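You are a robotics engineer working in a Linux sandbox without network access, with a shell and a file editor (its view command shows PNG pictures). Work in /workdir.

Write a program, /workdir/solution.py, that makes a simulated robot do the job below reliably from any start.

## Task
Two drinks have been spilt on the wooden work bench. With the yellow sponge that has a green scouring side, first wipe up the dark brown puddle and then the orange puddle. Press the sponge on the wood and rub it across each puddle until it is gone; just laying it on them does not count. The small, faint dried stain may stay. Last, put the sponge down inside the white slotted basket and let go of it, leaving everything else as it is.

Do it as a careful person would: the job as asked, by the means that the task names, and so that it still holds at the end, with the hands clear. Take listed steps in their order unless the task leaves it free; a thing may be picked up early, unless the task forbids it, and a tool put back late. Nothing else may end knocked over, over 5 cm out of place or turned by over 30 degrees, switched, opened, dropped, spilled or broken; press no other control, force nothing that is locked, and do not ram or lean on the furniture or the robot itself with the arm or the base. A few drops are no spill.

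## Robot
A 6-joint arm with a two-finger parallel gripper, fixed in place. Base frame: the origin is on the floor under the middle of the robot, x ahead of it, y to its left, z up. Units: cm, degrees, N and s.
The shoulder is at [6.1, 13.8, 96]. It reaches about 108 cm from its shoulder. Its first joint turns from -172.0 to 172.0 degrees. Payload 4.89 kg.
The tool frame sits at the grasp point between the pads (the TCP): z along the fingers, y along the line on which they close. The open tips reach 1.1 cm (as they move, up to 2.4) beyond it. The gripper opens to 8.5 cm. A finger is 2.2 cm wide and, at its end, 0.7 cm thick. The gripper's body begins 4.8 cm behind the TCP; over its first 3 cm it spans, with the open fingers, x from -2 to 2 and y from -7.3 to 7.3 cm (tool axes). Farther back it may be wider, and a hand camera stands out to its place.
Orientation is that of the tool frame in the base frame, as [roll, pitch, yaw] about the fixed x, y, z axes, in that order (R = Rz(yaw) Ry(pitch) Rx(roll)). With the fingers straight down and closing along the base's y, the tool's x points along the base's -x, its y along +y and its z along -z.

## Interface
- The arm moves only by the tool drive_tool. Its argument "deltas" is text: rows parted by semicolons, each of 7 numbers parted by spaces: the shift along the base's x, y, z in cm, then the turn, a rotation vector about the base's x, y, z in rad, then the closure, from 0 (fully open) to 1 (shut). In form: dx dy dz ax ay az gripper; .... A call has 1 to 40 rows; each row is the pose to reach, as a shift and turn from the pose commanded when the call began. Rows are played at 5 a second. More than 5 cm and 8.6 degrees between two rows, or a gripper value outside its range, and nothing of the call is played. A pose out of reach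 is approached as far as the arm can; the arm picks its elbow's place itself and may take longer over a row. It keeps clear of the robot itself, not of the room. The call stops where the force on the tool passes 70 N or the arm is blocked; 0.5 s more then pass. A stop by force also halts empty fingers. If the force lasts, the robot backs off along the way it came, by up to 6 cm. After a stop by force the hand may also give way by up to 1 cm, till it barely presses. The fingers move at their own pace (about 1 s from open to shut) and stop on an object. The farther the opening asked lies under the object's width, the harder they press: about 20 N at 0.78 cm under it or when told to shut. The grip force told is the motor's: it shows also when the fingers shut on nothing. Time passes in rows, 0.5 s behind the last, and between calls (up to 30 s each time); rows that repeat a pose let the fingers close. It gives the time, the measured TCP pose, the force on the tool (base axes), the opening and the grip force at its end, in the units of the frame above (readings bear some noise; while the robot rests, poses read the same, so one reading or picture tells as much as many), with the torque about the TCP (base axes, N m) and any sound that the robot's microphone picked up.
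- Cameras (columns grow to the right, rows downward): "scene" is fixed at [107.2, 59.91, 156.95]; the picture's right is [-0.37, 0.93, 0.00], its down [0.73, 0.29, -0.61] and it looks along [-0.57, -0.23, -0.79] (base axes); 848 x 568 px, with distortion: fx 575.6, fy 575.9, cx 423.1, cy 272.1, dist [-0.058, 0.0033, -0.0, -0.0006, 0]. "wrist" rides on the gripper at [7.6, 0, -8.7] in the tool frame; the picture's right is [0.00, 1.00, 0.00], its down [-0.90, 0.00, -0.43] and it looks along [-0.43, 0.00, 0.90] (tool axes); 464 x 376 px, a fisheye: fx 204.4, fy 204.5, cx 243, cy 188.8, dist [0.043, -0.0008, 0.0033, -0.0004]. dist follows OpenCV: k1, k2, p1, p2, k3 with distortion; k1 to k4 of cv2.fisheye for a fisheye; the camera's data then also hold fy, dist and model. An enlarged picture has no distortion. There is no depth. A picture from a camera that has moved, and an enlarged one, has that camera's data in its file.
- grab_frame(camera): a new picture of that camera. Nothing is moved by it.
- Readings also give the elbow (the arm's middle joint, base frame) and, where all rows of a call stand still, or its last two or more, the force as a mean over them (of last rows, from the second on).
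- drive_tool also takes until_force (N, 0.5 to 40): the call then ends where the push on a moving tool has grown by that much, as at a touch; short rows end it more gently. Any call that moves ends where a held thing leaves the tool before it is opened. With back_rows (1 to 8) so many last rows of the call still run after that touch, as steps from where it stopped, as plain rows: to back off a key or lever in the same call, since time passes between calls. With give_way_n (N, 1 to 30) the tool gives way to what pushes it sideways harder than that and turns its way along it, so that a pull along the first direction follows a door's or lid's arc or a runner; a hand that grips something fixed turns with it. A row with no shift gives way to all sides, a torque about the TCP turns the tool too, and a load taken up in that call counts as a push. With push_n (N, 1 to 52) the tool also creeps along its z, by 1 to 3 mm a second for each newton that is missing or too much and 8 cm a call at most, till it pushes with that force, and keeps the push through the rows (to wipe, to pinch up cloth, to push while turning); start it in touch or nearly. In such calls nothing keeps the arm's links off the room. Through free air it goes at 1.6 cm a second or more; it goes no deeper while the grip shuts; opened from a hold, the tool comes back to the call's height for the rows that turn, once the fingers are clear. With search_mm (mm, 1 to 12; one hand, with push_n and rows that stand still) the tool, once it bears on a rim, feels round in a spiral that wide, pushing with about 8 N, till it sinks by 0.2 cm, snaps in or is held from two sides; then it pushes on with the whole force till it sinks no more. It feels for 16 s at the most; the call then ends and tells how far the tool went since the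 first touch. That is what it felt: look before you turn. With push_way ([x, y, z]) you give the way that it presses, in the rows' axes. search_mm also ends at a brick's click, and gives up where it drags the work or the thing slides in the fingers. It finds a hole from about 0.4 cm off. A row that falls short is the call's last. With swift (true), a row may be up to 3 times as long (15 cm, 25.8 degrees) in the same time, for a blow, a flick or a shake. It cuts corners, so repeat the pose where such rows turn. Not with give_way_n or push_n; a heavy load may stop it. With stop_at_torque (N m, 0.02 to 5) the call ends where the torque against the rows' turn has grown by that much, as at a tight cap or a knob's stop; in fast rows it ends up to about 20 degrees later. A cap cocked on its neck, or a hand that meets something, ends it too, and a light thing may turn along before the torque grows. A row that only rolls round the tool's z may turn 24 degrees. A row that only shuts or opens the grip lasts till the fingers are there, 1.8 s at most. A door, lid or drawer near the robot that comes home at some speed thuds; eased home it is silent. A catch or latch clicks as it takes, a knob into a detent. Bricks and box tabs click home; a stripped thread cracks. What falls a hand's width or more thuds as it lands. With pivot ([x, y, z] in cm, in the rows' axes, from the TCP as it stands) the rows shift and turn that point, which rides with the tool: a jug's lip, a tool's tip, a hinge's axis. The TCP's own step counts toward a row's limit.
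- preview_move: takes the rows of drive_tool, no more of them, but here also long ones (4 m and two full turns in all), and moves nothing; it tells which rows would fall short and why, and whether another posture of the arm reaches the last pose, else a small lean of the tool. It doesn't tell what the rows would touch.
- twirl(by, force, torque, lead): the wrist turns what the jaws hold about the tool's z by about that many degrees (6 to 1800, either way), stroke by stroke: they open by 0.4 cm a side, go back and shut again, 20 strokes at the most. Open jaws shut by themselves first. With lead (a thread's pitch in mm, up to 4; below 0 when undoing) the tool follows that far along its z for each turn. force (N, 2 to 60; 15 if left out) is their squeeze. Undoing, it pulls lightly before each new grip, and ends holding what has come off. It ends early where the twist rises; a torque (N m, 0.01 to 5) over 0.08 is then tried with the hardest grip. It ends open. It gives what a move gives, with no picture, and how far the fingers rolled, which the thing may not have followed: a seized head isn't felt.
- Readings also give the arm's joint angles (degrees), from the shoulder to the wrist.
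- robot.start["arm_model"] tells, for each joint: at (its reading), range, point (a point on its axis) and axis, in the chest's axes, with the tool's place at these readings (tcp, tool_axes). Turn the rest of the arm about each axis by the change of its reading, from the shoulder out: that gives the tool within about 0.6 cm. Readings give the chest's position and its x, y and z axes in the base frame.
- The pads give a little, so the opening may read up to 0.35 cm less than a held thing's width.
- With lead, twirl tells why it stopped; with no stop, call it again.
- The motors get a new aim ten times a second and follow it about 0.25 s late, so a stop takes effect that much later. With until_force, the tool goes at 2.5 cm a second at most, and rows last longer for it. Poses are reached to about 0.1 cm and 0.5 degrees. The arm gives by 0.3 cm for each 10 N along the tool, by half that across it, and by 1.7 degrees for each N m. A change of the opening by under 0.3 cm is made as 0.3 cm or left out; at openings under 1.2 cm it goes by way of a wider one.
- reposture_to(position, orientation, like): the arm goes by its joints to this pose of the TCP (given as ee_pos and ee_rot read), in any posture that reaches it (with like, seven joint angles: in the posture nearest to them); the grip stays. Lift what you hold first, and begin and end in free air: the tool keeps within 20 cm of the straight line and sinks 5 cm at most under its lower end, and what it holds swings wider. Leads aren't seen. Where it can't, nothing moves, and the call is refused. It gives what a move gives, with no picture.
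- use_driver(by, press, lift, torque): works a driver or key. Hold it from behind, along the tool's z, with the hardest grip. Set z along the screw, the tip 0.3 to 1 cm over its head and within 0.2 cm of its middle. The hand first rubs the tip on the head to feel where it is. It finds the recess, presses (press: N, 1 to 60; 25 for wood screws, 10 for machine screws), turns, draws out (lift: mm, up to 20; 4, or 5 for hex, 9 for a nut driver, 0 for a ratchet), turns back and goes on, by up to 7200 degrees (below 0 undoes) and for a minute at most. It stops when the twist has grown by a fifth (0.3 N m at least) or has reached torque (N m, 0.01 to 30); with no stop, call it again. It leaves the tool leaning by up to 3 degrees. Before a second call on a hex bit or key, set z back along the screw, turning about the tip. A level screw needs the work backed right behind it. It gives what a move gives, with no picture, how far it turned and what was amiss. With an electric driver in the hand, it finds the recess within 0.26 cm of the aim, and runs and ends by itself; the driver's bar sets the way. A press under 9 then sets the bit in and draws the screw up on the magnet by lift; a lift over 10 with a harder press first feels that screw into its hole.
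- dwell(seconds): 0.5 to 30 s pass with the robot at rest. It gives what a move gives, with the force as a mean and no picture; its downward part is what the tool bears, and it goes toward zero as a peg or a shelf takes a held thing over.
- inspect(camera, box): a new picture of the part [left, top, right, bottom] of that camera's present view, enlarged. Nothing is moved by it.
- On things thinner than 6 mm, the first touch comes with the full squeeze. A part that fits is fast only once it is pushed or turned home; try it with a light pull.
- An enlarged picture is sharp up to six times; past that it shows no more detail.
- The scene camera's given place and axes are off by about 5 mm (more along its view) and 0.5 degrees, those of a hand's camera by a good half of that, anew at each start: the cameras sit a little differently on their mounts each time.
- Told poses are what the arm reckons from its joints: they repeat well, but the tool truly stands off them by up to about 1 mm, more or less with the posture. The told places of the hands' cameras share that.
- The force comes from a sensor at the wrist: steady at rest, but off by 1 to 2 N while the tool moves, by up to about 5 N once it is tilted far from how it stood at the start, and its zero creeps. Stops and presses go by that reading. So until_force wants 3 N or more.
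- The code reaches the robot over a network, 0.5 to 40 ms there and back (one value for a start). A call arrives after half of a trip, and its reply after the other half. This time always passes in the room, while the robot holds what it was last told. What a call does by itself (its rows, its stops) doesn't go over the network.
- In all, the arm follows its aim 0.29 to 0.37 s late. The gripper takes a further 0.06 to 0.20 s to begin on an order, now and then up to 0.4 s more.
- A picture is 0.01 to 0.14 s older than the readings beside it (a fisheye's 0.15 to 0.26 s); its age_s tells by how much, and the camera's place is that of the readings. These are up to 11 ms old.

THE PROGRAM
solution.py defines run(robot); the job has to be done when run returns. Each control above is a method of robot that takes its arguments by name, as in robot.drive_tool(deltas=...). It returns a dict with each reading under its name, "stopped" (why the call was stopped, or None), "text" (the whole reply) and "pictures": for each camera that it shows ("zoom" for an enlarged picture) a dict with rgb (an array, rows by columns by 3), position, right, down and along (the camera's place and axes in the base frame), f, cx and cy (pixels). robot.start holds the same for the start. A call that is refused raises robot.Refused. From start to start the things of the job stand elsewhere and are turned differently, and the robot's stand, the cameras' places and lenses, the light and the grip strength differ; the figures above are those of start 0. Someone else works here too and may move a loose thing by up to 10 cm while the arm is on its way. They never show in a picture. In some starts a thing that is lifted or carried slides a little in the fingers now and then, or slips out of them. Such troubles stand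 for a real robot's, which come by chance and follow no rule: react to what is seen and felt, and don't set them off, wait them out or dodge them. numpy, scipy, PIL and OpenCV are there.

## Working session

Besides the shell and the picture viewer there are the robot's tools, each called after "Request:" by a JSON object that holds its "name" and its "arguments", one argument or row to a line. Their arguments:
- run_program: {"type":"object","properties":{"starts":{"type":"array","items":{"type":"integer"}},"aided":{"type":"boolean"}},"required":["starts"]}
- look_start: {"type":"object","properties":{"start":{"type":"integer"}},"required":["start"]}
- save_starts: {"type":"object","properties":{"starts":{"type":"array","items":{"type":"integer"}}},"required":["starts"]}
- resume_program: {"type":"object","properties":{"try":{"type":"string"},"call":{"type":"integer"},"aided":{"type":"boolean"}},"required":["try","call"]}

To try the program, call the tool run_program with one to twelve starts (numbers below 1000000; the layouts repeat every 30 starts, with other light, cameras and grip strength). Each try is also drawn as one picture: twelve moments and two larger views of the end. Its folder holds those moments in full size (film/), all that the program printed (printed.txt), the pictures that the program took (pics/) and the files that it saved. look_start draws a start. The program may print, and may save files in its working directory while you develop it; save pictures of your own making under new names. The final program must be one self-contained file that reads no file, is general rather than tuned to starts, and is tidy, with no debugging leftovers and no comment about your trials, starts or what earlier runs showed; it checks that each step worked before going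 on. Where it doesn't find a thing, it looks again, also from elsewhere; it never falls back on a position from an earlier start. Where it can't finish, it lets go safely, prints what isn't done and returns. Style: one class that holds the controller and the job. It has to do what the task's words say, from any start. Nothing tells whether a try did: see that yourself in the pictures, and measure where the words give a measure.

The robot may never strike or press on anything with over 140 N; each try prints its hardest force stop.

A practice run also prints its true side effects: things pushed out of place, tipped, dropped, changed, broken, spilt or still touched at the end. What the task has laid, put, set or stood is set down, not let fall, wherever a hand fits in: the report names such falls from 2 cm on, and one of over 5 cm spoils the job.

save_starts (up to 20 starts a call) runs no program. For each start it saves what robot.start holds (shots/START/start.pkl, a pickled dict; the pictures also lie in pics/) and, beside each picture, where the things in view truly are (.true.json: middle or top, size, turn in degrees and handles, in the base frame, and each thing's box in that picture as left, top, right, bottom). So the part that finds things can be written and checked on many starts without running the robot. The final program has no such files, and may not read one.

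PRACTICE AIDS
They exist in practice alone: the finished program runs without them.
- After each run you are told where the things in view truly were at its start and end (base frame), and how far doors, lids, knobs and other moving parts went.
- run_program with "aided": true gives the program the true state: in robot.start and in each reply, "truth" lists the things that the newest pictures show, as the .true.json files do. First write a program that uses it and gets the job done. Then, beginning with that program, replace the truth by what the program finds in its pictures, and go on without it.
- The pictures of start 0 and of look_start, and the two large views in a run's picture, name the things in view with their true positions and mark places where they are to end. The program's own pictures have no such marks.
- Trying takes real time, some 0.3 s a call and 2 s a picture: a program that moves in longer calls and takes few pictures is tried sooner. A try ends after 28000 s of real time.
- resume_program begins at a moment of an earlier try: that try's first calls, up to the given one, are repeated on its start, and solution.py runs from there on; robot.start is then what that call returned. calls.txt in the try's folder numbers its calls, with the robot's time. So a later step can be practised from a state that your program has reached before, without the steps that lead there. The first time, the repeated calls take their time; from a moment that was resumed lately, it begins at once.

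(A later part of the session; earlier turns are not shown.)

Request:
{"name": "run_program", "arguments": {
  "starts": [0,1,2,3,5,6,7,8,9,10,11,12],
  "aided": true
}}

```text
start 0: the program ran to its end; ended at 14 s after 12 calls; force stops 0; side effects: sponge was laid on the spill, not wiped over it; picture: runs/003_start0/film.png
truly, at the start (base frame, cm): sponge middle [75.9, 58.0, 77.6]; white basket top [51.8, 64.9, 76.3], turned -46.0 degrees
truly, at the end (base frame, cm): sponge middle [75.9, 58.0, 77.6]; white basket top [51.8, 64.9, 76.3], turned -46.0 degrees; new paperback middle [102.6, 35.0, 78.2], turned -56.0 degrees; paperback book middle [102.5, 34.7, 76.8], turned -43.0 degrees; recipe card middle [90.6, 46.9, 76.1], turned -45.0 degrees; cassette middle [112.9, 21.2, 76.4], turned -59.0 degrees; rubber stamp middle [108.8, 49.5, 79.9], turned -49.0 degrees; recipe card middle [97.1, 54.6, 76.1], turned -52.0 degrees; disc player open catch middle [123.9, 32.1, 80.7], slid to -0.0 (shut 0.0, open 0.6); cassette middle [121.0, 11.1, 76.4], turned -41.0 degrees; disc player middle [125.8, 39.1, 78.5], turned -49.0 degrees; disc player lid middle [127.2, 40.3, 81.3], turned to 0.1 degrees (shut 0.0, open 100.0); cassette middle [127.5, 17.3, 76.4], turned -54.0 degrees
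truly, parts that move: iron heat dial turns from 0 (shut) to 270 (open) degrees: 0 at the start, 0 to 0 on the way, 0 at the end; disc player play key slides from 0 (shut) to 2 (open) mm: -0 at the start, -0 to -0 on the way, -0 at the end; disc player skip key slides from 0 (shut) to 2 (open) mm: -0 at the start, -0 to -0 on the way, -0 at the end; disc player open catch slides from 0 (shut) to 6 (open) mm: -0 at the start, -0 to -0 on the way, -0 at the end; disc player lid turns from 0 (shut) to 100 (open) degrees: 0.1 at the start, 0.1 to 0.1 on the way, 0.1 at the end
v t 3.6 p [68.82, 48.14, 105.93] [179.9, 0.0, -142.5] F [0.3, 0.6, 0.7] T [-0.08, 0.04, 0.01] w 8.51 0.1 J [27.7, 42.9, 0.0, 42.8, 85.6, 89.9, -9.8] None
      {'name': 'sponge', 'centre': [75.9, 58.0, 77.6], 'corners': [[81.1, 59.6, 76.3], [72.5, 62.1, 76.3], [70.8, 56.4, 77.7], [79.3, 53.8, 78.9]], 'top_z': 79.2}
v t 7.4 p [53.62, 67.16, 100.07] [-179.8, 15.0, -125.4] F [0.4, 0.3, 1.5] T [-0.07, 0.1, 0.01] w 8.51 0.1 J [44.6, 39.2, 0.0, 62.7, 116.6, 87.7, -9.6] None
      {'name': 'sponge', 'centre': [75.9, 58.0, 77.6], 'corners': [[81.1, 59.6, 76.3], [72.5, 62.1, 76.3], [70.8, 56.4, 77.7], [79.3, 53.8, 78.9]], 'top_z': 79.2}
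v t 11.2 p [75.8, 58.15, 90.03] [179.9, 25.2, -140.2] F [0.3, 0.3, 0.8] T [-0.04, 0.1, 0.0] w 8.51 0.1 J [30.2, 52.6, 0.0, 58.5, 135.9, 85.8, -8.7] None
      {'name': 'sponge', 'centre': [75.9, 58.0, 77.6], 'corners': [[81.1, 59.6, 76.3], [72.5, 62.1, 76.3], [70.8, 56.4, 77.7], [79.3, 53.8, 78.9]], 'top_z': 79.2}
v t 14.3 p [89.47, 26.91, 91.96] [179.9, 19.7, -162.2] F [0.6, 0.5, 1.0] T [-0.08, 0.13, -0.01] w 8.51 0.1 J [8.2, 48.6, 0.0, 60.2, 128.2, 86.7, -9.1] None
      {'name': 'sponge', 'centre': [75.9, 58.0, 77.6], 'corners': [[81.1, 59.6, 76.3], [72.5, 62.1, 76.3], [70.8, 56.4, 77.7], [79.3, 53.8, 78.9]], 'top_z': 79.2}

start 1: the program ran to its end; ended at 14 s after 12 calls; force stops 0; side effects: sponge was laid on the spill, not wiped over it; picture: runs/003_start1/film.png
truly, at the start (base frame, cm): sponge middle [68.0, 72.3, 77.6]
truly, at the end (base frame, cm): sponge middle [68.0, 72.3, 77.6]; new paperback middle [98.2, 53.7, 78.2], turned -46.0 degrees; paperback book middle [98.2, 53.4, 76.8], turned -33.0 degrees; recipe card middle [84.4, 63.3, 76.1], turned -35.0 degrees; cassette middle [110.7, 41.9, 76.4], turned -49.0 degrees; recipe card middle [89.5, 72.1, 76.1], turned -42.0 degrees; rubber stamp middle [101.9, 69.1, 79.9], turned -39.0 degrees; disc player open catch middle [119.8, 54.6, 80.7], slid to -0.0 (shut 0.0, open 0.6); cassette middle [120.5, 33.3, 76.4], turned -31.0 degrees; disc player middle [120.4, 61.7, 78.5], turned -39.0 degrees; disc player lid middle [121.6, 63.1, 81.3], turned to 0.1 degrees (shut 0.0, open 100.0); cassette middle [125.8, 40.6, 76.4], turned -44.0 degrees
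truly, parts that move: iron heat dial turns from 0 (shut) to 270 (open) degrees: 0 at the start, 0 to 0 on the way, 0 at the end; disc player play key slides from 0 (shut) to 2 (open) mm: -0 at the start, -0 to -0 on the way, -0 at the end; disc player skip key slides from 0 (shut) to 2 (open) mm: -0 at the start, -0 to -0 on the way, -0 at the end; disc player open catch slides from 0 (shut) to 6 (open) mm: -0 at the start, -0 to -0 on the way, -0 at the end; disc player lid turns from 0 (shut) to 100 (open) degrees: 0.1 at the start, 0.1 to 0.1 on the way, 0.1 at the end
v t 3.5 p [62.03, 61.31, 106.01] [179.9, -0.2, -132.3] F [0.1, 0.1, 0.2] T [-0.02, 0.0, 0.02] w 8.52 0.1 J [38.3, 52.6, 0.0, 24.9, 77.3, 89.9, -9.4] None
      {'name': 'sponge', 'centre': [68.0, 72.3, 77.6], 'corners': [[69.5, 77.5, 77.7], [63.8, 75.6, 76.3], [66.6, 67.1, 76.3], [72.3, 69.0, 76.3]], 'top_z': 79.2}
v t 7.2 p [44.13, 77.84, 99.97] [179.9, 15.1, -116.2] F [0.6, 0.1, 0.1] T [-0.03, 0.08, 0.01] w 8.52 0.1 J [54.3, 46.2, 0.0, 50.6, 111.7, 87.4, -9.2] None
      {'name': 'sponge', 'centre': [68.0, 72.3, 77.6], 'corners': [[69.5, 77.5, 77.7], [63.8, 75.6, 76.3], [66.6, 67.1, 76.3], [72.3, 69.0, 76.3]], 'top_z': 79.2}
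v t 10.9 p [67.79, 72.36, 90.09] [-179.9, 24.9, -130.4] F [0.2, 0.6, -0.1] T [-0.07, 0.03, -0.02] w 8.52 0.0 J [40.4, 59.9, 0.0, 44.1, 128.7, 86.3, -8.3] None
      {'name': 'sponge', 'centre': [68.0, 72.3, 77.6], 'corners': [[69.5, 77.5, 77.7], [63.8, 75.6, 76.3], [66.6, 67.1, 76.3], [72.3, 69.0, 76.3]], 'top_z': 79.2}
v t 14.1 p [84.4, 44.48, 91.94] [-179.8, 20.3, -150.5] F [0.2, 0.6, -0.3] T [-0.07, 0.02, -0.02] w 8.52 0.1 J [20.2, 52.2, 0.0, 53.9, 126.1, 87.0, -8.7] None
      {'name': 'sponge', 'centre': [68.0, 72.3, 77.6], 'corners': [[69.5, 77.5, 77.7], [63.8, 75.6, 76.3], [66.6, 67.1, 76.3], [72.3, 69.0, 76.3]], 'top_z': 79.2}

start 2: the program ran to its end; ended at 13 s after 12 calls; force stops 0; side effects: sponge was laid on the spill, not wiped over it; picture: runs/003_start2/film.png
truly, at the start (base frame, cm): sponge middle [59.4, 49.3, 77.6]; white basket top [38.9, 76.4, 76.3], turned -36.0 degrees
truly, at the end (base frame, cm): sponge middle [59.4, 49.3, 77.6]; white basket top [38.9, 76.4, 76.3], turned -36.0 degrees; new paperback middle [94.1, 55.9, 78.2], turned -46.0 degrees; paperback book middle [94.1, 55.6, 76.8], turned -33.0 degrees; recipe card middle [80.2, 65.5, 76.1], turned -35.0 degrees; right bench drawer middle [87.2, 46.3, 64.5], slid to 0.0 (shut 0.0, open 32.0); cassette middle [106.7, 44.1, 76.4], turned -49.0 degrees; recipe card middle [85.4, 74.2, 76.1], turned -42.0 degrees; rubber stamp middle [97.8, 71.3, 79.9], turned -39.0 degrees; disc player open catch middle [115.7, 56.8, 80.7], slid to -0.0 (shut 0.0, open 0.6); cassette middle [116.5, 35.6, 76.4], turned -31.0 degrees; disc player middle [116.3, 64.0, 78.5], turned -39.0 degrees; disc player lid middle [117.5, 65.4, 81.3], turned to 0.1 degrees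 (shut 0.0, open 100.0); cassette middle [121.8, 42.9, 76.4], turned -44.0 degrees
truly, parts that move: left bench drawer slides from 0 (shut) to 320 (open) mm: 0 at the start, 0 to 0 on the way, 0 at the end; iron heat dial turns from 0 (shut) to 270 (open) degrees: 0 at the start, 0 to 0 on the way, 0 at the end; right bench drawer slides from 0 (shut) to 320 (open) mm: 0 at the start, 0 to 0 on the way, 0 at the end; disc player lid turns from 0 (shut) to 100 (open) degrees: 0.1 at the start, 0.1 to 0.1 on the way, 0.1 at the end; disc player open catch slides from 0 (shut) to 6 (open) mm: -0 at the start, -0 to -0 on the way, -0 at the end
v t 3.2 p [58.3, 62.75, 106.0] [-179.9, -0.1, -129.8] F [-0.3, 0.4, -0.6] T [-0.07, -0.07, -0.01] w 8.51 0.1 J [40.8, 48.6, 0.0, 32.4, 80.9, 90.1, -9.5] None
      {'name': 'sponge', 'centre': [59.4, 49.3, 77.6], 'corners': [[64.8, 49.1, 76.3], [57.5, 54.3, 76.3], [54.0, 49.4, 76.3], [61.3, 44.2, 77.7]], 'top_z': 79.2}
v t 6.2 p [39.81, 78.9, 99.98] [179.9, 15.3, -113.0] F [1.0, -0.1, 0.0] T [-0.02, 0.09, 0.03] w 8.51 0.1 J [57.0, 44.6, 0.0, 53.5, 113.2, 87.3, -9.6] None
      {'name': 'sponge', 'centre': [59.4, 49.3, 77.6], 'corners': [[64.8, 49.1, 76.3], [57.5, 54.3, 76.3], [54.0, 49.4, 76.3], [61.3, 44.2, 77.7]], 'top_z': 79.2}
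v t 10.3 p [59.35, 49.35, 90.01] [-179.8, 24.8, -137.4] F [1.1, 0.3, 1.2] T [-0.16, 0.17, 0.04] w 8.51 0.1 J [30.5, 30.5, 0.0, 98.7, 153.6, 85.1, -11.0] None
      {'name': 'sponge', 'centre': [59.4, 49.3, 77.6], 'corners': [[64.8, 49.1, 76.3], [57.5, 54.3, 76.3], [54.0, 49.4, 76.3], [61.3, 44.2, 77.7]], 'top_z': 79.2}
v t 13.1 p [81.52, 46.11, 92.0] [179.9, 20.0, -148.5] F [-0.1, -0.1, 1.0] T [-0.08, 0.01, -0.02] w 8.51 0.0 J [21.8, 49.6, 0.0, 58.4, 127.8, 86.6, -9.2] None
      {'name': 'sponge', 'centre': [59.4, 49.3, 77.6], 'corners': [[64.8, 49.1, 76.3], [57.5, 54.3, 76.3], [54.0, 49.4, 76.3], [61.3, 44.2, 77.7]], 'top_z': 79.2}

start 3: the program ran to its end; ended at 13 s after 12 calls; force stops 0; side effects: sponge was laid on the spill, not wiped over it; picture: runs/003_start3/film.png
truly, at the start (base frame, cm): sponge middle [80.1, 43.6, 77.6]; white basket top [53.9, 68.5, 76.3], turned -47.0 degrees
truly, at the end (base frame, cm): sponge middle [80.1, 43.6, 77.6]; white basket top [53.9, 68.5, 76.3], turned -47.0 degrees; new paperback middle [104.4, 38.3, 78.2], turned -57.0 degrees; paperback book middle [104.3, 37.9, 76.8], turned -44.0 degrees; recipe card middle [92.5, 50.2, 76.1], turned -46.0 degrees; right bench drawer middle [95.8, 30.1, 64.5], slid to 0.0 (shut 0.0, open 32.0); cassette middle [114.5, 24.4, 76.4], turned -60.0 degrees; recipe card middle [99.1, 57.9, 76.1], turned -53.0 degrees; rubber stamp middle [110.8, 52.7, 79.9], turned -50.0 degrees; disc player play key middle [123.5, 33.9, 80.1], slid to -0.0 (shut 0.0, open 0.2); disc player skip key middle [125.3, 31.7, 80.1], slid to -0.0 (shut 0.0, open 0.2); disc player open catch middle [125.7, 35.2, 80.7], slid to -0.0 (shut 0.0, open 0.6); cassette middle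 [122.6, 14.2, 76.4], turned -42.0 degrees; disc player middle [127.7, 42.1, 78.5], turned -50.0 degrees; disc player lid middle [129.1, 43.3, 81.3], turned to 0.1 degrees (shut 0.0, open 100.0); cassette middle [129.1, 20.4, 76.4], turned -55.0 degrees
truly, parts that move: left bench drawer slides from 0 (shut) to 320 (open) mm: 0 at the start, 0 to 0 on the way, 0 at the end; iron heat dial turns from 0 (shut) to 270 (open) degrees: 0 at the start, 0 to 0 on the way, 0 at the end; right bench drawer slides from 0 (shut) to 320 (open) mm: 0 at the start, 0 to 0 on the way, 0 at the end; disc player play key slides from 0 (shut) to 2 (open) mm: -0 at the start, -0 to -0 on the way, -0 at the end; disc player skip key slides from 0 (shut) to 2 (open) mm: -0 at the start, -0 to -0 on the way, -0 at the end; disc player open catch slides from 0 (shut) to 6 (open) mm: -0 at the start, -0 to -0 on the way, -0 at the end; disc player lid turns from 0 (shut) to 100 (open) degrees: 0.1 at the start, 0.1 to 0.1 on the way, 0.1 at the end
v t 4.1 p [70.44, 52.18, 106.03] [179.8, -0.1, -141.2] F [0.3, 0.2, -0.1] T [-0.02, 0.04, -0.01] w 8.52 0.1 J [29.6, 52.1, 0.0, 25.9, 77.9, 89.8, -9.1] None
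      {'name': 'sponge', 'centre': [80.1, 43.6, 77.6], 'corners': [[85.4, 44.4, 76.3], [77.3, 48.2, 76.3], [74.8, 42.8, 76.3], [82.9, 39.0, 77.7]], 'top_z': 79.2}
v t 7.2 p [55.41, 71.56, 99.94] [-179.7, 15.0, -124.3] F [-0.3, 0.2, 0.1] T [-0.02, -0.03, -0.03] w 8.52 0.0 J [45.9, 46.7, 0.0, 49.6, 111.2, 87.8, -9.5] None
      {'name': 'sponge', 'centre': [80.1, 43.6, 77.6], 'corners': [[85.4, 44.4, 76.3], [77.3, 48.2, 76.3], [74.8, 42.8, 76.3], [82.9, 39.0, 77.7]], 'top_z': 79.2}
v t 10.7 p [80.07, 43.57, 90.05] [-179.9, 25.1, -149.6] F [-0.8, -0.3, 0.1] T [0.02, -0.09, -0.07] w 8.52 0.0 J [20.3, 45.8, 0.0, 71.3, 141.9, 85.8, -9.2] None
      {'name': 'sponge', 'centre': [80.1, 43.6, 77.6], 'corners': [[85.4, 44.4, 76.3], [77.3, 48.2, 76.3], [74.8, 42.8, 76.3], [82.9, 39.0, 77.7]], 'top_z': 79.2}
v t 13.3 p [90.55, 30.85, 92.01] [179.6, 19.8, -160.1] F [-0.6, -0.3, 0.0] T [0.01, -0.1, -0.04] w 8.52 0.0 J [10.5, 52.1, 0.0, 53.6, 125.2, 86.5, -8.8] None
      {'name': 'sponge', 'centre': [80.1, 43.6, 77.6], 'corners': [[85.4, 44.4, 76.3], [77.3, 48.2, 76.3], [74.8, 42.8, 76.3], [82.9, 39.0, 77.7]], 'top_z': 79.2}

start 5: the program ran to its end; ended at 15 s after 12 calls; force stops 0; side effects: sponge was laid on the spill, not wiped over it; picture: runs/003_start5/film.png
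truly, at the start (base frame, cm): sponge middle [70.2, 73.9, 77.6]; white basket top [45.5, 74.5, 76.3], turned -39.0 degrees
truly, at the end (base frame, cm): sponge middle [70.2, 73.9, 77.6]; white basket top [45.5, 74.5, 76.3], turned -39.0 degrees; new paperback middle [99.7, 51.6, 78.2], turned -49.0 degrees; paperback book middle [99.7, 51.2, 76.8], turned -36.0 degrees; recipe card middle [86.3, 61.7, 76.1], turned -38.0 degrees; right bench drawer middle [92.4, 42.2, 64.5], slid to 0.0 (shut 0.0, open 32.0); cassette middle [111.7, 39.2, 76.4], turned -52.0 degrees; recipe card middle [91.8, 70.2, 76.1], turned -45.0 degrees; rubber stamp middle [104.0, 66.7, 79.9], turned -42.0 degrees; disc player play key middle [119.2, 49.9, 80.1], slid to -0.0 (shut 0.0, open 0.2); disc player skip key middle [121.4, 48.0, 80.1], slid to -0.0 (shut 0.0, open 0.2); disc player open catch middle [121.3, 51.5, 80.7], slid to -0.0 (shut 0.0, open 0.6); cassette middle [121.1, 30.2, 76.4], turned -34.0 degrees; disc player middle [122.2, 58.6, 78.5], turned -42.0 degrees; disc player lid middle [123.5, 60.0, 81.3], turned to 0.1 degrees (shut 0.0, open 100.0); cassette middle [126.7, 37.3, 76.4], turned -47.0 degrees
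truly, parts that move: left bench drawer slides from 0 (shut) to 320 (open) mm: 0 at the start, 0 to 0 on the way, 0 at the end; iron heat dial turns from 0 (shut) to 270 (open) degrees: 0 at the start, 0 to 0 on the way, 0 at the end; right bench drawer slides from 0 (shut) to 320 (open) mm: 0 at the start, 0 to 0 on the way, 0 at the end; disc player play key slides from 0 (shut) to 2 (open) mm: -0 at the start, -0 to -0 on the way, -0 at the end; disc player skip key slides from 0 (shut) to 2 (open) mm: -0 at the start, -0 to -0 on the way, -0 at the end; disc player open catch slides from 0 (shut) to 6 (open) mm: -0 at the start, -0 to -0 on the way, -0 at the end; disc player lid turns from 0 (shut) to 100 (open) degrees: 0.1 at the start, 0.1 to 0.1 on the way, 0.1 at the end
v t 4.8 p [63.39, 61.58, 105.98] [-179.7, -0.1, -133.2] F [-0.3, -0.5, -0.3] T [0.05, -0.04, 0.01] w 8.51 0.0 J [37.9, 56.5, 0.0, 17.6, 74.1, 90.3, -8.8] None
      {'name': 'sponge', 'centre': [70.2, 73.9, 77.6], 'corners': [[73.1, 78.4, 77.7], [67.1, 78.3, 76.3], [67.2, 69.4, 76.3], [73.2, 69.4, 76.3]], 'top_z': 79.2}
v t 7.7 p [45.63, 78.55, 100.05] [179.7, 15.2, -116.5] F [0.2, -0.8, -0.3] T [0.13, 0.03, 0.04] w 8.51 0.0 J [53.7, 48.5, 0.0, 46.4, 109.8, 87.1, -9.5] None
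      {'name': 'sponge', 'centre': [70.2, 73.9, 77.6], 'corners': [[73.1, 78.4, 77.7], [67.1, 78.3, 76.3], [67.2, 69.4, 76.3], [73.2, 69.4, 76.3]], 'top_z': 79.2}
v t 11.4 p [70.08, 74.06, 90.0] [-179.9, 24.9, -130.7] F [1.1, 0.2, -0.4] T [0.03, 0.14, 0.06] w 8.51 0.1 J [40.3, 66.0, 0.0, 32.0, 122.7, 86.3, -8.1] None
      {'name': 'sponge', 'centre': [70.2, 73.9, 77.6], 'corners': [[73.1, 78.4, 77.7], [67.1, 78.3, 76.3], [67.2, 69.4, 76.3], [73.2, 69.4, 76.3]], 'top_z': 79.2}
v t 14.5 p [85.75, 44.16, 91.97] [-179.9, 20.1, -151.4] F [0.3, 0.3, -0.3] T [-0.02, 0.06, 0.0] w 8.51 0.0 J [19.8, 54.0, 0.0, 50.3, 124.1, 87.1, -8.3] None
      {'name': 'sponge', 'centre': [70.2, 73.9, 77.6], 'corners': [[73.1, 78.4, 77.7], [67.1, 78.3, 76.3], [67.2, 69.4, 76.3], [73.2, 69.4, 76.3]], 'top_z': 79.2}

start 6: the program ran to its end; ended at 14 s after 12 calls; force stops 0; side effects: sponge was laid on the spill, not wiped over it; picture: runs/003_start6/film.png
truly, at the start (base frame, cm): sponge middle [76.0, 42.3, 77.6]; white basket top [44.3, 67.5, 76.3], turned -43.0 degrees
truly, at the end (base frame, cm): sponge middle [76.0, 42.3, 77.6]; white basket top [44.3, 67.5, 76.3], turned -43.0 degrees; new paperback middle [96.3, 40.1, 78.2], turned -53.0 degrees; paperback book middle [96.3, 39.7, 76.8], turned -40.0 degrees; recipe card middle [83.8, 51.3, 76.1], turned -42.0 degrees; cassette middle [107.3, 26.7, 76.4], turned -56.0 degrees; recipe card middle [90.0, 59.3, 76.1], turned -49.0 degrees; rubber stamp middle [101.9, 54.8, 79.9], turned -46.0 degrees; disc player open catch middle [117.8, 38.1, 80.7], slid to -0.0 (shut 0.0, open 0.6); cassette middle [115.9, 16.9, 76.4], turned -38.0 degrees; disc player middle [119.4, 45.1, 78.5], turned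 -46.0 degrees; disc player lid middle [120.7, 46.4, 81.3], turned to 0.1 degrees (shut 0.0, open 100.0); cassette middle [122.0, 23.5, 76.4], turned -51.0 degrees
truly, parts that move: iron heat dial turns from 0 (shut) to 270 (open) degrees: 0 at the start, 0 to 0 on the way, 0 at the end; disc player lid turns from 0 (shut) to 100 (open) degrees: 0.1 at the start, 0.1 to 0.1 on the way, 0.1 at the end; disc player open catch slides from 0 (shut) to 6 (open) mm: -0 at the start, -0 to -0 on the way, -0 at the end
v t 3.7 p [61.95, 53.47, 105.97] [179.9, 0.1, -136.3] F [0.0, -0.3, 0.0] T [0.04, 0.0, 0.0] w 8.51 0.1 J [33.7, 39.4, 0.0, 48.6, 88.1, 89.8, -10.0] None
      {'name': 'sponge', 'centre': [76.0, 42.3, 77.6], 'corners': [[81.4, 41.6, 76.3], [74.5, 47.4, 76.3], [70.7, 42.9, 76.3], [77.5, 37.1, 77.7]], 'top_z': 79.2}
v t 7.5 p [45.87, 72.15, 100.01] [-179.8, 14.9, -118.9] F [0.7, -0.7, 0.0] T [0.1, 0.08, 0.04] w 8.51 0.0 J [51.0, 39.4, 0.0, 62.4, 116.4, 87.6, -9.8] None
      {'name': 'sponge', 'centre': [76.0, 42.3, 77.6], 'corners': [[81.4, 41.6, 76.3], [74.5, 47.4, 76.3], [70.7, 42.9, 76.3], [77.5, 37.1, 77.7]], 'top_z': 79.2}
v t 11.2 p [76.08, 42.23, 90.01] [-180.0, 25.0, -148.9] F [-0.7, -0.8, -0.9] T [0.1, -0.12, 0.02] w 8.51 0.1 J [20.3, 40.7, 0.0, 80.6, 146.0, 85.4, -9.8] None
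      {'name': 'sponge', 'centre': [76.0, 42.3, 77.6], 'corners': [[81.4, 41.6, 76.3], [74.5, 47.4, 76.3], [70.7, 42.9, 76.3], [77.5, 37.1, 77.7]], 'top_z': 79.2}
v t 14.4 p [83.3, 32.94, 91.99] [179.6, 20.2, -157.0] F [-0.3, -0.4, 0.0] T [0.03, -0.04, 0.01] w 8.51 0.1 J [12.8, 43.2, 0.0, 70.3, 133.4, 86.1, -9.6] None
      {'name': 'sponge', 'centre': [76.0, 42.3, 77.6], 'corners': [[81.4, 41.6, 76.3], [74.5, 47.4, 76.3], [70.7, 42.9, 76.3], [77.5, 37.1, 77.7]], 'top_z': 79.2}

start 7: the program ran to its end; ended at 14 s after 12 calls; force stops 0; side effects: sponge was laid on the spill, not wiped over it; picture: runs/003_start7/film.png
truly, at the start (base frame, cm): sponge middle [66.1, 40.6, 77.6]; white basket top [43.5, 73.1, 76.3], turned -41.0 degrees
truly, at the end (base frame, cm): sponge middle [66.1, 40.6, 77.6]; white basket top [43.5, 73.1, 76.3], turned -41.0 degrees; new paperback middle [96.6, 47.8, 78.2], turned -51.0 degrees; paperback book middle [96.6, 47.4, 76.8], turned -38.0 degrees; recipe card middle [83.7, 58.5, 76.1], turned -40.0 degrees; cassette middle [108.1, 34.9, 76.4], turned -54.0 degrees; recipe card middle [89.5, 66.8, 76.1], turned -47.0 degrees; rubber stamp middle [101.6, 62.7, 79.9], turned -44.0 degrees; disc player open catch middle [118.2, 46.7, 80.7], slid to -0.0 (shut 0.0, open 0.6); cassette middle [117.1, 25.5, 76.4], turned -36.0 degrees; disc player middle [119.4, 53.8, 78.5], turned -44.0 degrees; disc player lid middle [120.8, 55.1, 81.3], turned to 0.1 degrees (shut 0.0, open 100.0); cassette middle [123.0, 32.3, 76.4], turned -49.0 degrees
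truly, parts that move: iron heat dial turns from 0 (shut) to 270 (open) degrees: 0 at the start, 0 to 0 on the way, 0 at the end; right bench drawer slides from 0 (shut) to 320 (open) mm: 0 at the start, 0 to 0 on the way, 0 at the end; disc player lid turns from 0 (shut) to 100 (open) degrees: 0.1 at the start, 0.1 to 0.1 on the way, 0.1 at the end; disc player open catch slides from 0 (shut) to 6 (open) mm: -0 at the start, -0 to -0 on the way, -0 at the end
v t 4.2 p [61.93, 58.46, 105.98] [-179.9, -0.1, -133.9] F [0.7, -0.8, 0.1] T [0.11, 0.09, 0.0] w 8.51 0.1 J [36.8, 46.8, 0.0, 35.7, 82.4, 90.1, -9.4] None
      {'name': 'sponge', 'centre': [66.1, 40.6, 77.6], 'corners': [[71.0, 42.9, 77.7], [65.8, 46.0, 76.3], [61.3, 38.3, 76.3], [66.4, 35.2, 76.3]], 'top_z': 79.2}
v t 7.2 p [45.59, 76.76, 100.02] [179.7, 15.0, -117.4] F [0.1, 0.5, -0.1] T [-0.08, 0.01, -0.01] w 8.51 0.0 J [53.0, 45.6, 0.0, 51.5, 111.9, 87.3, -9.2] None
      {'name': 'sponge', 'centre': [66.1, 40.6, 77.6], 'corners': [[71.0, 42.9, 77.7], [65.8, 46.0, 76.3], [61.3, 38.3, 76.3], [66.4, 35.2, 76.3]], 'top_z': 79.2}
v t 11.6 p [66.08, 40.64, 90.02] [-179.7, 25.1, -145.8] F [0.8, 1.6, 0.6] T [-0.23, 0.12, -0.05] w 8.51 0.0 J [21.7, 30.3, 0.0, 99.1, 154.1, 85.0, -11.4] None
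      {'name': 'sponge', 'centre': [66.1, 40.6, 77.6], 'corners': [[71.0, 42.9, 77.7], [65.8, 46.0, 76.3], [61.3, 38.3, 76.3], [66.4, 35.2, 76.3]], 'top_z': 79.2}
v t 14.1 p [83.56, 38.62, 91.98] [179.8, 19.9, -153.2] F [0.1, 1.2, 0.5] T [-0.18, 0.03, -0.05] w 8.51 0.0 J [16.5, 47.0, 0.0, 63.4, 130.0, 86.4, -9.6] None
      {'name': 'sponge', 'centre': [66.1, 40.6, 77.6], 'corners': [[71.0, 42.9, 77.7], [65.8, 46.0, 76.3], [61.3, 38.3, 76.3], [66.4, 35.2, 76.3]], 'top_z': 79.2}

start 8: the program ran to its end; ended at 13 s after 12 calls; force stops 0; side effects: sponge was laid on the spill, not wiped over it; picture: runs/003_start8/film.png
truly, at the start (base frame, cm): sponge middle [72.3, 31.1, 77.6]; white basket top [54.9, 63.3, 76.3], turned -47.0 degrees; slotted basket middle [54.9, 63.3, 80.5], turned -50.0 degrees
truly, at the end (base frame, cm): sponge middle [72.3, 31.1, 77.6]; white basket top [54.9, 63.3, 76.3], turned -47.0 degrees; new paperback middle [105.2, 32.8, 78.2], turned -57.0 degrees; paperback book middle [105.1, 32.4, 76.8], turned -44.0 degrees; recipe card middle [93.4, 44.8, 76.1], turned -46.0 degrees; right bench drawer middle [96.5, 24.6, 64.5], slid to 0.0 (shut 0.0, open 32.0); cassette middle [115.3, 18.8, 76.4], turned -60.0 degrees; rubber stamp middle [111.7, 47.1, 79.9], turned -50.0 degrees; recipe card middle [100.1, 52.4, 76.1], turned -53.0 degrees; disc player play key middle [124.2, 28.3, 80.1], slid to -0.0 (shut 0.0, open 0.2); disc player skip key middle [126.1, 26.1, 80.1], slid to -0.0 (shut 0.0, open 0.2); disc player open catch middle [126.5, 29.5, 80.7], slid to -0.0 (shut 0.0, open 0.6); cassette middle [123.3, 8.5, 76.4], turned -42.0 degrees; disc player middle [128.5, 36.4, 78.5], turned -50.0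 degrees; disc player lid middle [129.9, 37.6, 81.3], turned to 0.1 degrees (shut 0.0, open 100.0); cassette middle [129.8, 14.7, 76.4], turned -55.0 degrees
truly, parts that move: left bench drawer slides from 0 (shut) to 320 (open) mm: 0 at the start, 0 to 0 on the way, 0 at the end; iron heat dial turns from 0 (shut) to 270 (open) degrees: 0 at the start, 0 to 0 on the way, 0 at the end; right bench drawer slides from 0 (shut) to 320 (open) mm: 0 at the start, 0 to 0 on the way, 0 at the end; disc player play key slides from 0 (shut) to 2 (open) mm: -0 at the start, -0 to -0 on the way, -0 at the end; disc player skip key slides from 0 (shut) to 2 (open) mm: -0 at the start, -0 to -0 on the way, -0 at the end; disc player open catch slides from 0 (shut) to 6 (open) mm: -0 at the start, -0 to -0 on the way, -0 at the end; disc player lid turns from 0 (shut) to 100 (open) degrees: 0.1 at the start, 0.1 to 0.1 on the way, 0.1 at the end
v t 2.7 p [72.07, 45.95, 105.98] [-179.9, 0.3, -145.2] F [-0.6, 0.1, 0.1] T [0.01, -0.07, 0.02] w 8.53 0.1 J [25.2, 45.4, 0.0, 38.4, 84.1, 90.0, -9.6] None
      {'name': 'sponge', 'centre': [72.3, 31.1, 77.6], 'corners': [[73.4, 36.4, 78.9], [67.9, 34.2, 76.3], [71.2, 25.8, 76.3], [76.8, 28.1, 76.3]], 'top_z': 79.2}
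v t 6.4 p [57.53, 65.51, 99.98] [179.7, 14.7, -128.3] F [0.1, -0.3, 0.6] T [-0.01, 0.04, -0.01] w 8.53 0.0 J [41.8, 40.9, 0.0, 59.8, 115.1, 87.2, -9.6] None
      {'name': 'sponge', 'centre': [72.3, 31.1, 77.6], 'corners': [[73.4, 36.4, 78.9], [67.9, 34.2, 76.3], [71.2, 25.8, 76.3], [76.8, 28.1, 76.3]], 'top_z': 79.2}
v t 10.5 p [72.1, 31.24, 90.07] [-179.7, 25.1, -154.5] F [0.1, -1.0, 0.6] T [0.07, 0.08, 0.07] w 8.53 0.2 J [13.1, 30.9, 0.0, 98.1, 153.6, 85.1, -11.3] None
      {'name': 'sponge', 'centre': [72.3, 31.1, 77.6], 'corners': [[73.4, 36.4, 78.9], [67.9, 34.2, 76.3], [71.2, 25.8, 76.3], [76.8, 28.1, 76.3]], 'top_z': 79.2}
v t 13.1 p [92.46, 23.65, 91.93] [-179.8, 19.9, -164.9] F [0.5, -0.7, 0.7] T [0.08, 0.11, 0.02] w 8.53 0.0 J [5.9, 51.5, 0.0, 55.0, 126.2, 87.0, -8.7] None
      {'name': 'sponge', 'centre': [72.3, 31.1, 77.6], 'corners': [[73.4, 36.4, 78.9], [67.9, 34.2, 76.3], [71.2, 25.8, 76.3], [76.8, 28.1, 76.3]], 'top_z': 79.2}

start 9: the program ran to its end; ended at 14 s after 12 calls; force stops 0; side effects: sponge was laid on the spill, not wiped over it; picture: runs/003_start9/film.png
truly, at the start (base frame, cm): sponge middle [70.5, 67.0, 77.6]; white basket top [42.1, 73.3, 76.3], turned -38.0 degrees
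truly, at the end (base frame, cm): sponge middle [70.5, 67.0, 77.6]; white basket top [42.1, 73.3, 76.3], turned -38.0 degrees; new paperback middle [96.7, 51.2, 78.2], turned -48.0 degrees; paperback book middle [96.7, 50.9, 76.8], turned -35.0 degrees; recipe card middle [83.1, 61.2, 76.1], turned -37.0 degrees; cassette middle [108.9, 39.0, 76.4], turned -51.0 degrees; recipe card middle [88.5, 69.7, 76.1], turned -44.0 degrees; rubber stamp middle [100.8, 66.4, 79.9], turned -41.0 degrees; disc player open catch middle [118.3, 51.5, 80.7], slid to -0.0 (shut 0.0, open 0.6); cassette middle [118.4, 30.2, 76.4], turned -33.0 degrees; disc player middle [119.1, 58.6, 78.5], turned -41.0 degrees; disc player lid middle [120.3, 60.0, 81.3], turned to 0.1 degrees (shut 0.0, open 100.0); cassette middle [123.9, 37.3, 76.4], turned -46.0 degrees
truly, parts that move: iron heat dial turns from 0 (shut) to 270 (open) degrees: 0 at the start, 0 to 0 on the way, 0 at the end; disc player play key slides from 0 (shut) to 2 (open) mm: -0 at the start, -0 to -0 on the way, -0 at the end; disc player skip key slides from 0 (shut) to 2 (open) mm: -0 at the start, -0 to -0 on the way, -0 at the end; disc player open catch slides from 0 (shut) to 6 (open) mm: -0 at the start, -0 to -0 on the way, -0 at the end; disc player lid turns from 0 (shut) to 100 (open) degrees: 0.1 at the start, 0.1 to 0.1 on the way, 0.1 at the end
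v t 4.1 p [59.69, 60.08, 105.99] [179.7, 0.0, -132.2] F [0.1, 0.1, 0.1] T [-0.01, 0.01, 0.01] w 8.52 0.0 J [38.5, 46.0, 0.0, 37.2, 83.1, 89.7, -9.3] None
      {'name': 'sponge', 'centre': [70.5, 67.0, 77.6], 'corners': [[70.0, 72.4, 76.3], [65.3, 68.7, 76.3], [70.9, 61.6, 77.7], [75.6, 65.4, 76.3]], 'top_z': 79.2}
v t 7.2 p [41.78, 76.86, 99.95] [-179.7, 14.9, -114.8] F [0.2, -1.8, 1.3] T [0.23, 0.04, 0.03] w 8.52 0.1 J [55.3, 43.1, 0.0, 56.0, 113.8, 87.7, -9.6] None
      {'name': 'sponge', 'centre': [70.5, 67.0, 77.6], 'corners': [[70.0, 72.4, 76.3], [65.3, 68.7, 76.3], [70.9, 61.6, 77.7], [75.6, 65.4, 76.3]], 'top_z': 79.2}
v t 11.3 p [70.5, 67.04, 90.03] [-179.8, 25.2, -133.8] F [-0.3, -1.9, 1.5] T [0.17, 0.01, 0.06] w 8.52 0.1 J [36.8, 56.0, 0.0, 51.8, 132.8, 86.3, -8.5] None
      {'name': 'sponge', 'centre': [70.5, 67.0, 77.6], 'corners': [[70.0, 72.4, 76.3], [65.3, 68.7, 76.3], [70.9, 61.6, 77.7], [75.6, 65.4, 76.3]], 'top_z': 79.2}
v t 14.2 p [83.32, 41.95, 92.05] [179.9, 20.1, -151.6] F [0.2, -1.4, 1.2] T [0.17, 0.09, 0.06] w 8.52 0.1 J [18.8, 48.8, 0.0, 59.9, 128.5, 86.6, -9.1] None
      {'name': 'sponge', 'centre': [70.5, 67.0, 77.6], 'corners': [[70.0, 72.4, 76.3], [65.3, 68.7, 76.3], [70.9, 61.6, 77.7], [75.6, 65.4, 76.3]], 'top_z': 79.2}

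start 10: the program ran to its end; ended at 13 s after 12 calls; force stops 0; side effects: sponge was laid on the spill, not wiped over it; picture: runs/003_start10/film.png
truly, at the start (base frame, cm): sponge middle [86.9, 41.0, 77.6]; white basket top [56.0, 66.0, 76.3], turned -44.0 degrees
truly, at the end (base frame, cm): sponge middle [86.9, 41.0, 77.6]; white basket top [56.0, 66.0, 76.3], turned -44.0 degrees; new paperback middle [107.7, 37.8, 78.2], turned -54.0 degrees; paperback book middle [107.6, 37.5, 76.8], turned -41.0 degrees; recipe card middle [95.3, 49.2, 76.1], turned -43.0 degrees; right bench drawer middle [99.4, 29.2, 64.5], slid to 0.0 (shut 0.0, open 32.0); cassette middle [118.4, 24.3, 76.4], turned -57.0 degrees; rubber stamp middle [113.5, 52.4, 79.9], turned -47.0 degrees; recipe card middle [101.6, 57.1, 76.1], turned -50.0 degrees; disc player open catch middle [129.1, 35.6, 80.7], slid to -0.0 (shut 0.0, open 0.6); cassette middle [126.9, 14.4, 76.4], turned -39.0 degrees; disc player middle [130.8, 42.6, 78.5], turned -47.0 degrees; disc player lid middle [132.2, 43.8, 81.3], turned to 0.1 degrees (shut 0.0, open 100.0); cassette middle [133.1, 20.9, 76.4], turned -52.0 degrees; ink pad middle [112.8, 70.8, 76.8], turned -47.0 degrees
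truly, parts that move: left bench drawer slides from 0 (shut) to 320 (open) mm: 0 at the start, 0 to 0 on the way, 0 at the end; iron heat dial turns from 0 (shut) to 270 (open) degrees: 0 at the start, 0 to 0 on the way, 0 at the end; right bench drawer slides from 0 (shut) to 320 (open) mm: 0 at the start, 0 to 0 on the way, 0 at the end; disc player lid turns from 0 (shut) to 100 (open) degrees: 0.1 at the start, 0.1 to 0.1 on the way, 0.1 at the end; disc player open catch slides from 0 (shut) to 6 (open) mm: -0 at the start, -0 to -0 on the way, -0 at the end
v t 4.0 p [73.65, 51.93, 105.97] [179.9, 0.2, -142.7] F [0.2, 0.3, 0.0] T [-0.07, -0.02, 0.0] w 8.51 0.1 J [28.5, 62.8, 0.0, 5.2, 68.2, 89.9, -8.8] None
      {'name': 'sponge', 'centre': [86.9, 41.0, 77.6], 'corners': [[88.3, 46.2, 78.9], [82.6, 44.4, 76.3], [85.4, 35.8, 76.3], [91.1, 37.7, 77.7]], 'top_z': 79.2}
v t 6.9 p [58.15, 70.98, 100.03] [-179.9, 14.6, -126.1] F [-0.1, -1.0, 0.4] T [0.14, -0.06, 0.04] w 8.51 0.0 J [44.3, 49.1, 0.0, 45.2, 108.6, 87.6, -9.3] None
      {'name': 'sponge', 'centre': [86.9, 41.0, 77.6], 'corners': [[88.3, 46.2, 78.9], [82.6, 44.4, 76.3], [85.4, 35.8, 76.3], [91.1, 37.7, 77.7]], 'top_z': 79.2}
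v t 10.5 p [86.91, 40.98, 89.98] [-179.9, 25.1, -152.9] F [-0.1, 0.4, 0.5] T [-0.1, -0.05, -0.06] w 8.51 0.0 J [17.3, 52.4, 0.0, 58.9, 136.1, 86.0, -8.9] None
      {'name': 'sponge', 'centre': [86.9, 41.0, 77.6], 'corners': [[88.3, 46.2, 78.9], [82.6, 44.4, 76.3], [85.4, 35.8, 76.3], [91.1, 37.7, 77.7]], 'top_z': 79.2}
v t 12.9 p [94.86, 30.83, 92.04] [179.9, 20.2, -161.0] F [0.1, 0.4, 1.3] T [-0.08, 0.04, -0.06] w 8.51 0.1 J [10.1, 59.3, 0.0, 40.0, 119.3, 86.8, -8.3] None
      {'name': 'sponge', 'centre': [86.9, 41.0, 77.6], 'corners': [[88.3, 46.2, 78.9], [82.6, 44.4, 76.3], [85.4, 35.8, 76.3], [91.1, 37.7, 77.7]], 'top_z': 79.2}

start 11: the program ran to its end; ended at 14 s after 12 calls; force stops 0; side effects: sponge was laid on the spill, not wiped over it; picture: runs/003_start11/film.png
truly, at the start (base frame, cm): sponge middle [71.8, 69.2, 77.6]; white basket top [47.9, 71.9, 76.3], turned -40.0 degrees; slotted basket middle [47.9, 71.9, 80.5], turned -43.0 degrees
truly, at the end (base frame, cm): sponge middle [71.8, 69.2, 77.6]; white basket top [47.9, 71.9, 76.3], turned -40.0 degrees; new paperback middle [101.7, 48.0, 78.2], turned -50.0 degrees; paperback book middle [101.6, 47.6, 76.8], turned -37.0 degrees; recipe card middle [88.4, 58.4, 76.1], turned -39.0 degrees; right bench drawer middle [94.1, 38.8, 64.5], slid to 0.0 (shut 0.0, open 32.0); cassette middle [113.5, 35.4, 76.4], turned -53.0 degrees; recipe card middle [94.1, 66.8, 76.1], turned -46.0 degrees; rubber stamp middle [106.3, 63.0, 79.9], turned -43.0 degrees; disc player play key middle [121.1, 46.0, 80.1], slid to -0.0 (shut 0.0, open 0.2); disc player open catch middle [123.2, 47.5, 80.7], slid to -0.0 (shut 0.0, open 0.6); cassette middle [122.7, 26.2,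 76.4], turned -35.0 degrees; disc player middle [124.3, 54.6, 78.5], turned -43.0 degrees; disc player lid middle [125.6, 56.0, 81.3], turned to 0.1 degrees (shut 0.0, open 100.0); cassette middle [128.4, 33.2, 76.4], turned -48.0 degrees
truly, parts that move: left bench drawer slides from 0 (shut) to 320 (open) mm: 0 at the start, 0 to 0 on the way, 0 at the end; iron heat dial turns from 0 (shut) to 270 (open) degrees: 0 at the start, 0 to 0 on the way, 0 at the end; right bench drawer slides from 0 (shut) to 320 (open) mm: 0 at the start, 0 to 0 on the way, 0 at the end; disc player play key slides from 0 (shut) to 2 (open) mm: -0 at the start, -0 to -0 on the way, -0 at the end; disc player skip key slides from 0 (shut) to 2 (open) mm: -0 at the start, -0 to -0 on the way, -0 at the end; disc player open catch slides from 0 (shut) to 6 (open) mm: -0 at the start, -0 to -0 on the way, -0 at the end; disc player lid turns from 0 (shut) to 100 (open) degrees: 0.1 at the start, 0.1 to 0.1 on the way, 0.1 at the end
v t 3.8 p [65.91, 58.51, 106.0] [180.0, 0.0, -135.8] F [0.0, 0.1, 0.2] T [-0.03, 0.02, -0.01] w 8.53 0.1 J [35.1, 54.7, 0.0, 20.9, 75.6, 90.0, -9.0] None
      {'name': 'sponge', 'centre': [71.8, 69.2, 77.6], 'corners': [[75.4, 73.2, 76.3], [69.5, 74.1, 76.3], [68.1, 65.3, 77.7], [74.1, 64.4, 76.3]], 'top_z': 79.2}
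v t 6.8 p [48.51, 75.72, 100.01] [180.0, 15.0, -119.0] F [0.4, -0.5, 0.0] T [0.11, 0.08, 0.03] w 8.53 0.1 J [51.1, 46.5, 0.0, 50.1, 111.4, 87.5, -9.5] None
      {'name': 'sponge', 'centre': [71.8, 69.2, 77.6], 'corners': [[75.4, 73.2, 76.3], [69.5, 74.1, 76.3], [68.1, 65.3, 77.7], [74.1, 64.4, 76.3]], 'top_z': 79.2}
v t 10.6 p [71.75, 69.24, 89.98] [180.0, 25.0, -133.7] F [-0.1, -0.5, 0.2] T [0.07, 0.03, 0.0] w 8.53 0.2 J [37.5, 60.5, 0.0, 43.0, 128.3, 86.3, -8.0] None
      {'name': 'sponge', 'centre': [71.8, 69.2, 77.6], 'corners': [[75.4, 73.2, 76.3], [69.5, 74.1, 76.3], [68.1, 65.3, 77.7], [74.1, 64.4, 76.3]], 'top_z': 79.2}
v t 13.8 p [88.84, 39.78, 92.04] [-179.9, 20.0, -154.2] F [-0.3, -0.4, 0.1] T [0.05, 0.01, -0.01] w 8.53 0.0 J [16.4, 55.3, 0.0, 47.7, 122.8, 86.9, -8.8] None
      {'name': 'sponge', 'centre': [71.8, 69.2, 77.6], 'corners': [[75.4, 73.2, 76.3], [69.5, 74.1, 76.3], [68.1, 65.3, 77.7], [74.1, 64.4, 76.3]], 'top_z': 79.2}

start 12: the program ran to its end; ended at 13 s after 12 calls; force stops 0; side effects: sponge was laid on the spill, not wiped over it; picture: runs/003_start12/film.png
truly, at the start (base frame, cm): sponge middle [72.8, 38.1, 77.6]; white basket top [51.2, 64.7, 76.3], turned -42.0 degrees
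truly, at the end (base frame, cm): sponge middle [72.8, 38.1, 77.6]; white basket top [51.2, 64.7, 76.3], turned -42.0 degrees; new paperback middle [103.8, 38.1, 78.2], turned -52.0 degrees; paperback book middle [103.7, 37.8, 76.8], turned -39.0 degrees; recipe card middle [91.0, 49.2, 76.1], turned -41.0 degrees; right bench drawer middle [95.8, 29.3, 64.5], slid to 0.0 (shut 0.0, open 32.0); cassette middle [114.9, 25.0, 76.4], turned -55.0 degrees; recipe card middle [97.1, 57.3, 76.1], turned -48.0 degrees; rubber stamp middle [109.1, 53.0, 79.9], turned -45.0 degrees; disc player play key middle [123.1, 35.2, 80.1], slid to -0.0 (shut 0.0, open 0.2); disc player skip key middle [125.2, 33.1, 80.1], slid to -0.0 (shut 0.0, open 0.2); disc player open catch middle [125.3, 36.6, 80.7], slid to -0.0 (shut 0.0, open 0.6); cassette middle [123.7, 15.4, 76.4], turned -37.0 degrees; disc player middle [126.7, 43.7, 78.5], turned -45.0 degrees; disc player lid middle [128.0, 45.0, 81.3], turned to 0.1 degrees (shut 0.0, open 100.0); cassette middle [129.7, 22.1, 76.4], turned -50.0 degrees
truly, parts that move: left bench drawer slides from 0 (shut) to 320 (open) mm: 0 at the start, 0 to 0 on the way, 0 at the end; iron heat dial turns from 0 (shut) to 270 (open) degrees: 0 at the start, 0 to 0 on the way, 0 at the end; right bench drawer slides from 0 (shut) to 320 (open) mm: 0 at the start, 0 to 0 on the way, 0 at the end; disc player play key slides from 0 (shut) to 2 (open) mm: -0 at the start, -0 to -0 on the way, -0 at the end; disc player skip key slides from 0 (shut) to 2 (open) mm: -0 at the start, -0 to -0 on the way, -0 at the end; disc player open catch slides from 0 (shut) to 6 (open) mm: -0 at the start, -0 to -0 on the way, -0 at the end; disc player lid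 turns from 0 (shut) to 100 (open) degrees: 0.1 at the start, 0.1 to 0.1 on the way, 0.1 at the end
v t 4.3 p [69.0, 49.54, 106.0] [179.9, 0.1, -141.9] F [-0.2, 0.0, 0.0] T [-0.02, -0.03, 0.01] w 8.52 0.0 J [28.5, 44.9, 0.0, 39.2, 84.1, 89.8, -9.6] None
      {'name': 'sponge', 'centre': [72.8, 38.1, 77.6], 'corners': [[75.5, 42.7, 77.7], [67.4, 38.8, 78.9], [70.1, 33.4, 76.3], [78.1, 37.4, 76.3]], 'top_z': 79.2}
v t 7.3 p [52.35, 67.55, 99.96] [-179.7, 15.0, -124.4] F [0.9, 0.0, -0.1] T [0.0, 0.11, 0.02] w 8.52 0.1 J [45.4, 38.6, 0.0, 63.8, 117.2, 87.6, -9.8] None
      {'name': 'sponge', 'centre': [72.8, 38.1, 77.6], 'corners': [[75.5, 42.7, 77.7], [67.4, 38.8, 78.9], [70.1, 33.4, 76.3], [78.1, 37.4, 76.3]], 'top_z': 79.2}
v t 10.6 p [72.82, 38.05, 90.07] [179.9, 24.9, -150.1] F [1.4, -0.5, 0.1] T [0.05, 0.19, 0.04] w 8.52 0.0 J [18.0, 35.1, 0.0, 90.7, 150.2, 84.9, -10.8] None
      {'name': 'sponge', 'centre': [72.8, 38.1, 77.6], 'corners': [[75.5, 42.7, 77.7], [67.4, 38.8, 78.9], [70.1, 33.4, 76.3], [78.1, 37.4, 76.3]], 'top_z': 79.2}
v t 13.1 p [90.54, 30.17, 91.91] [179.8, 20.0, -160.4] F [0.3, -0.8, 0.5] T [0.09, 0.04, 0.02] w 8.52 0.0 J [10.1, 51.7, 0.0, 54.7, 126.1, 86.5, -8.9] None
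      {'name': 'sponge', 'centre': [72.8, 38.1, 77.6], 'corners': [[75.5, 42.7, 77.7], [67.4, 38.8, 78.9], [70.1, 33.4, 76.3], [78.1, 37.4, 76.3]], 'top_z': 79.2}
```

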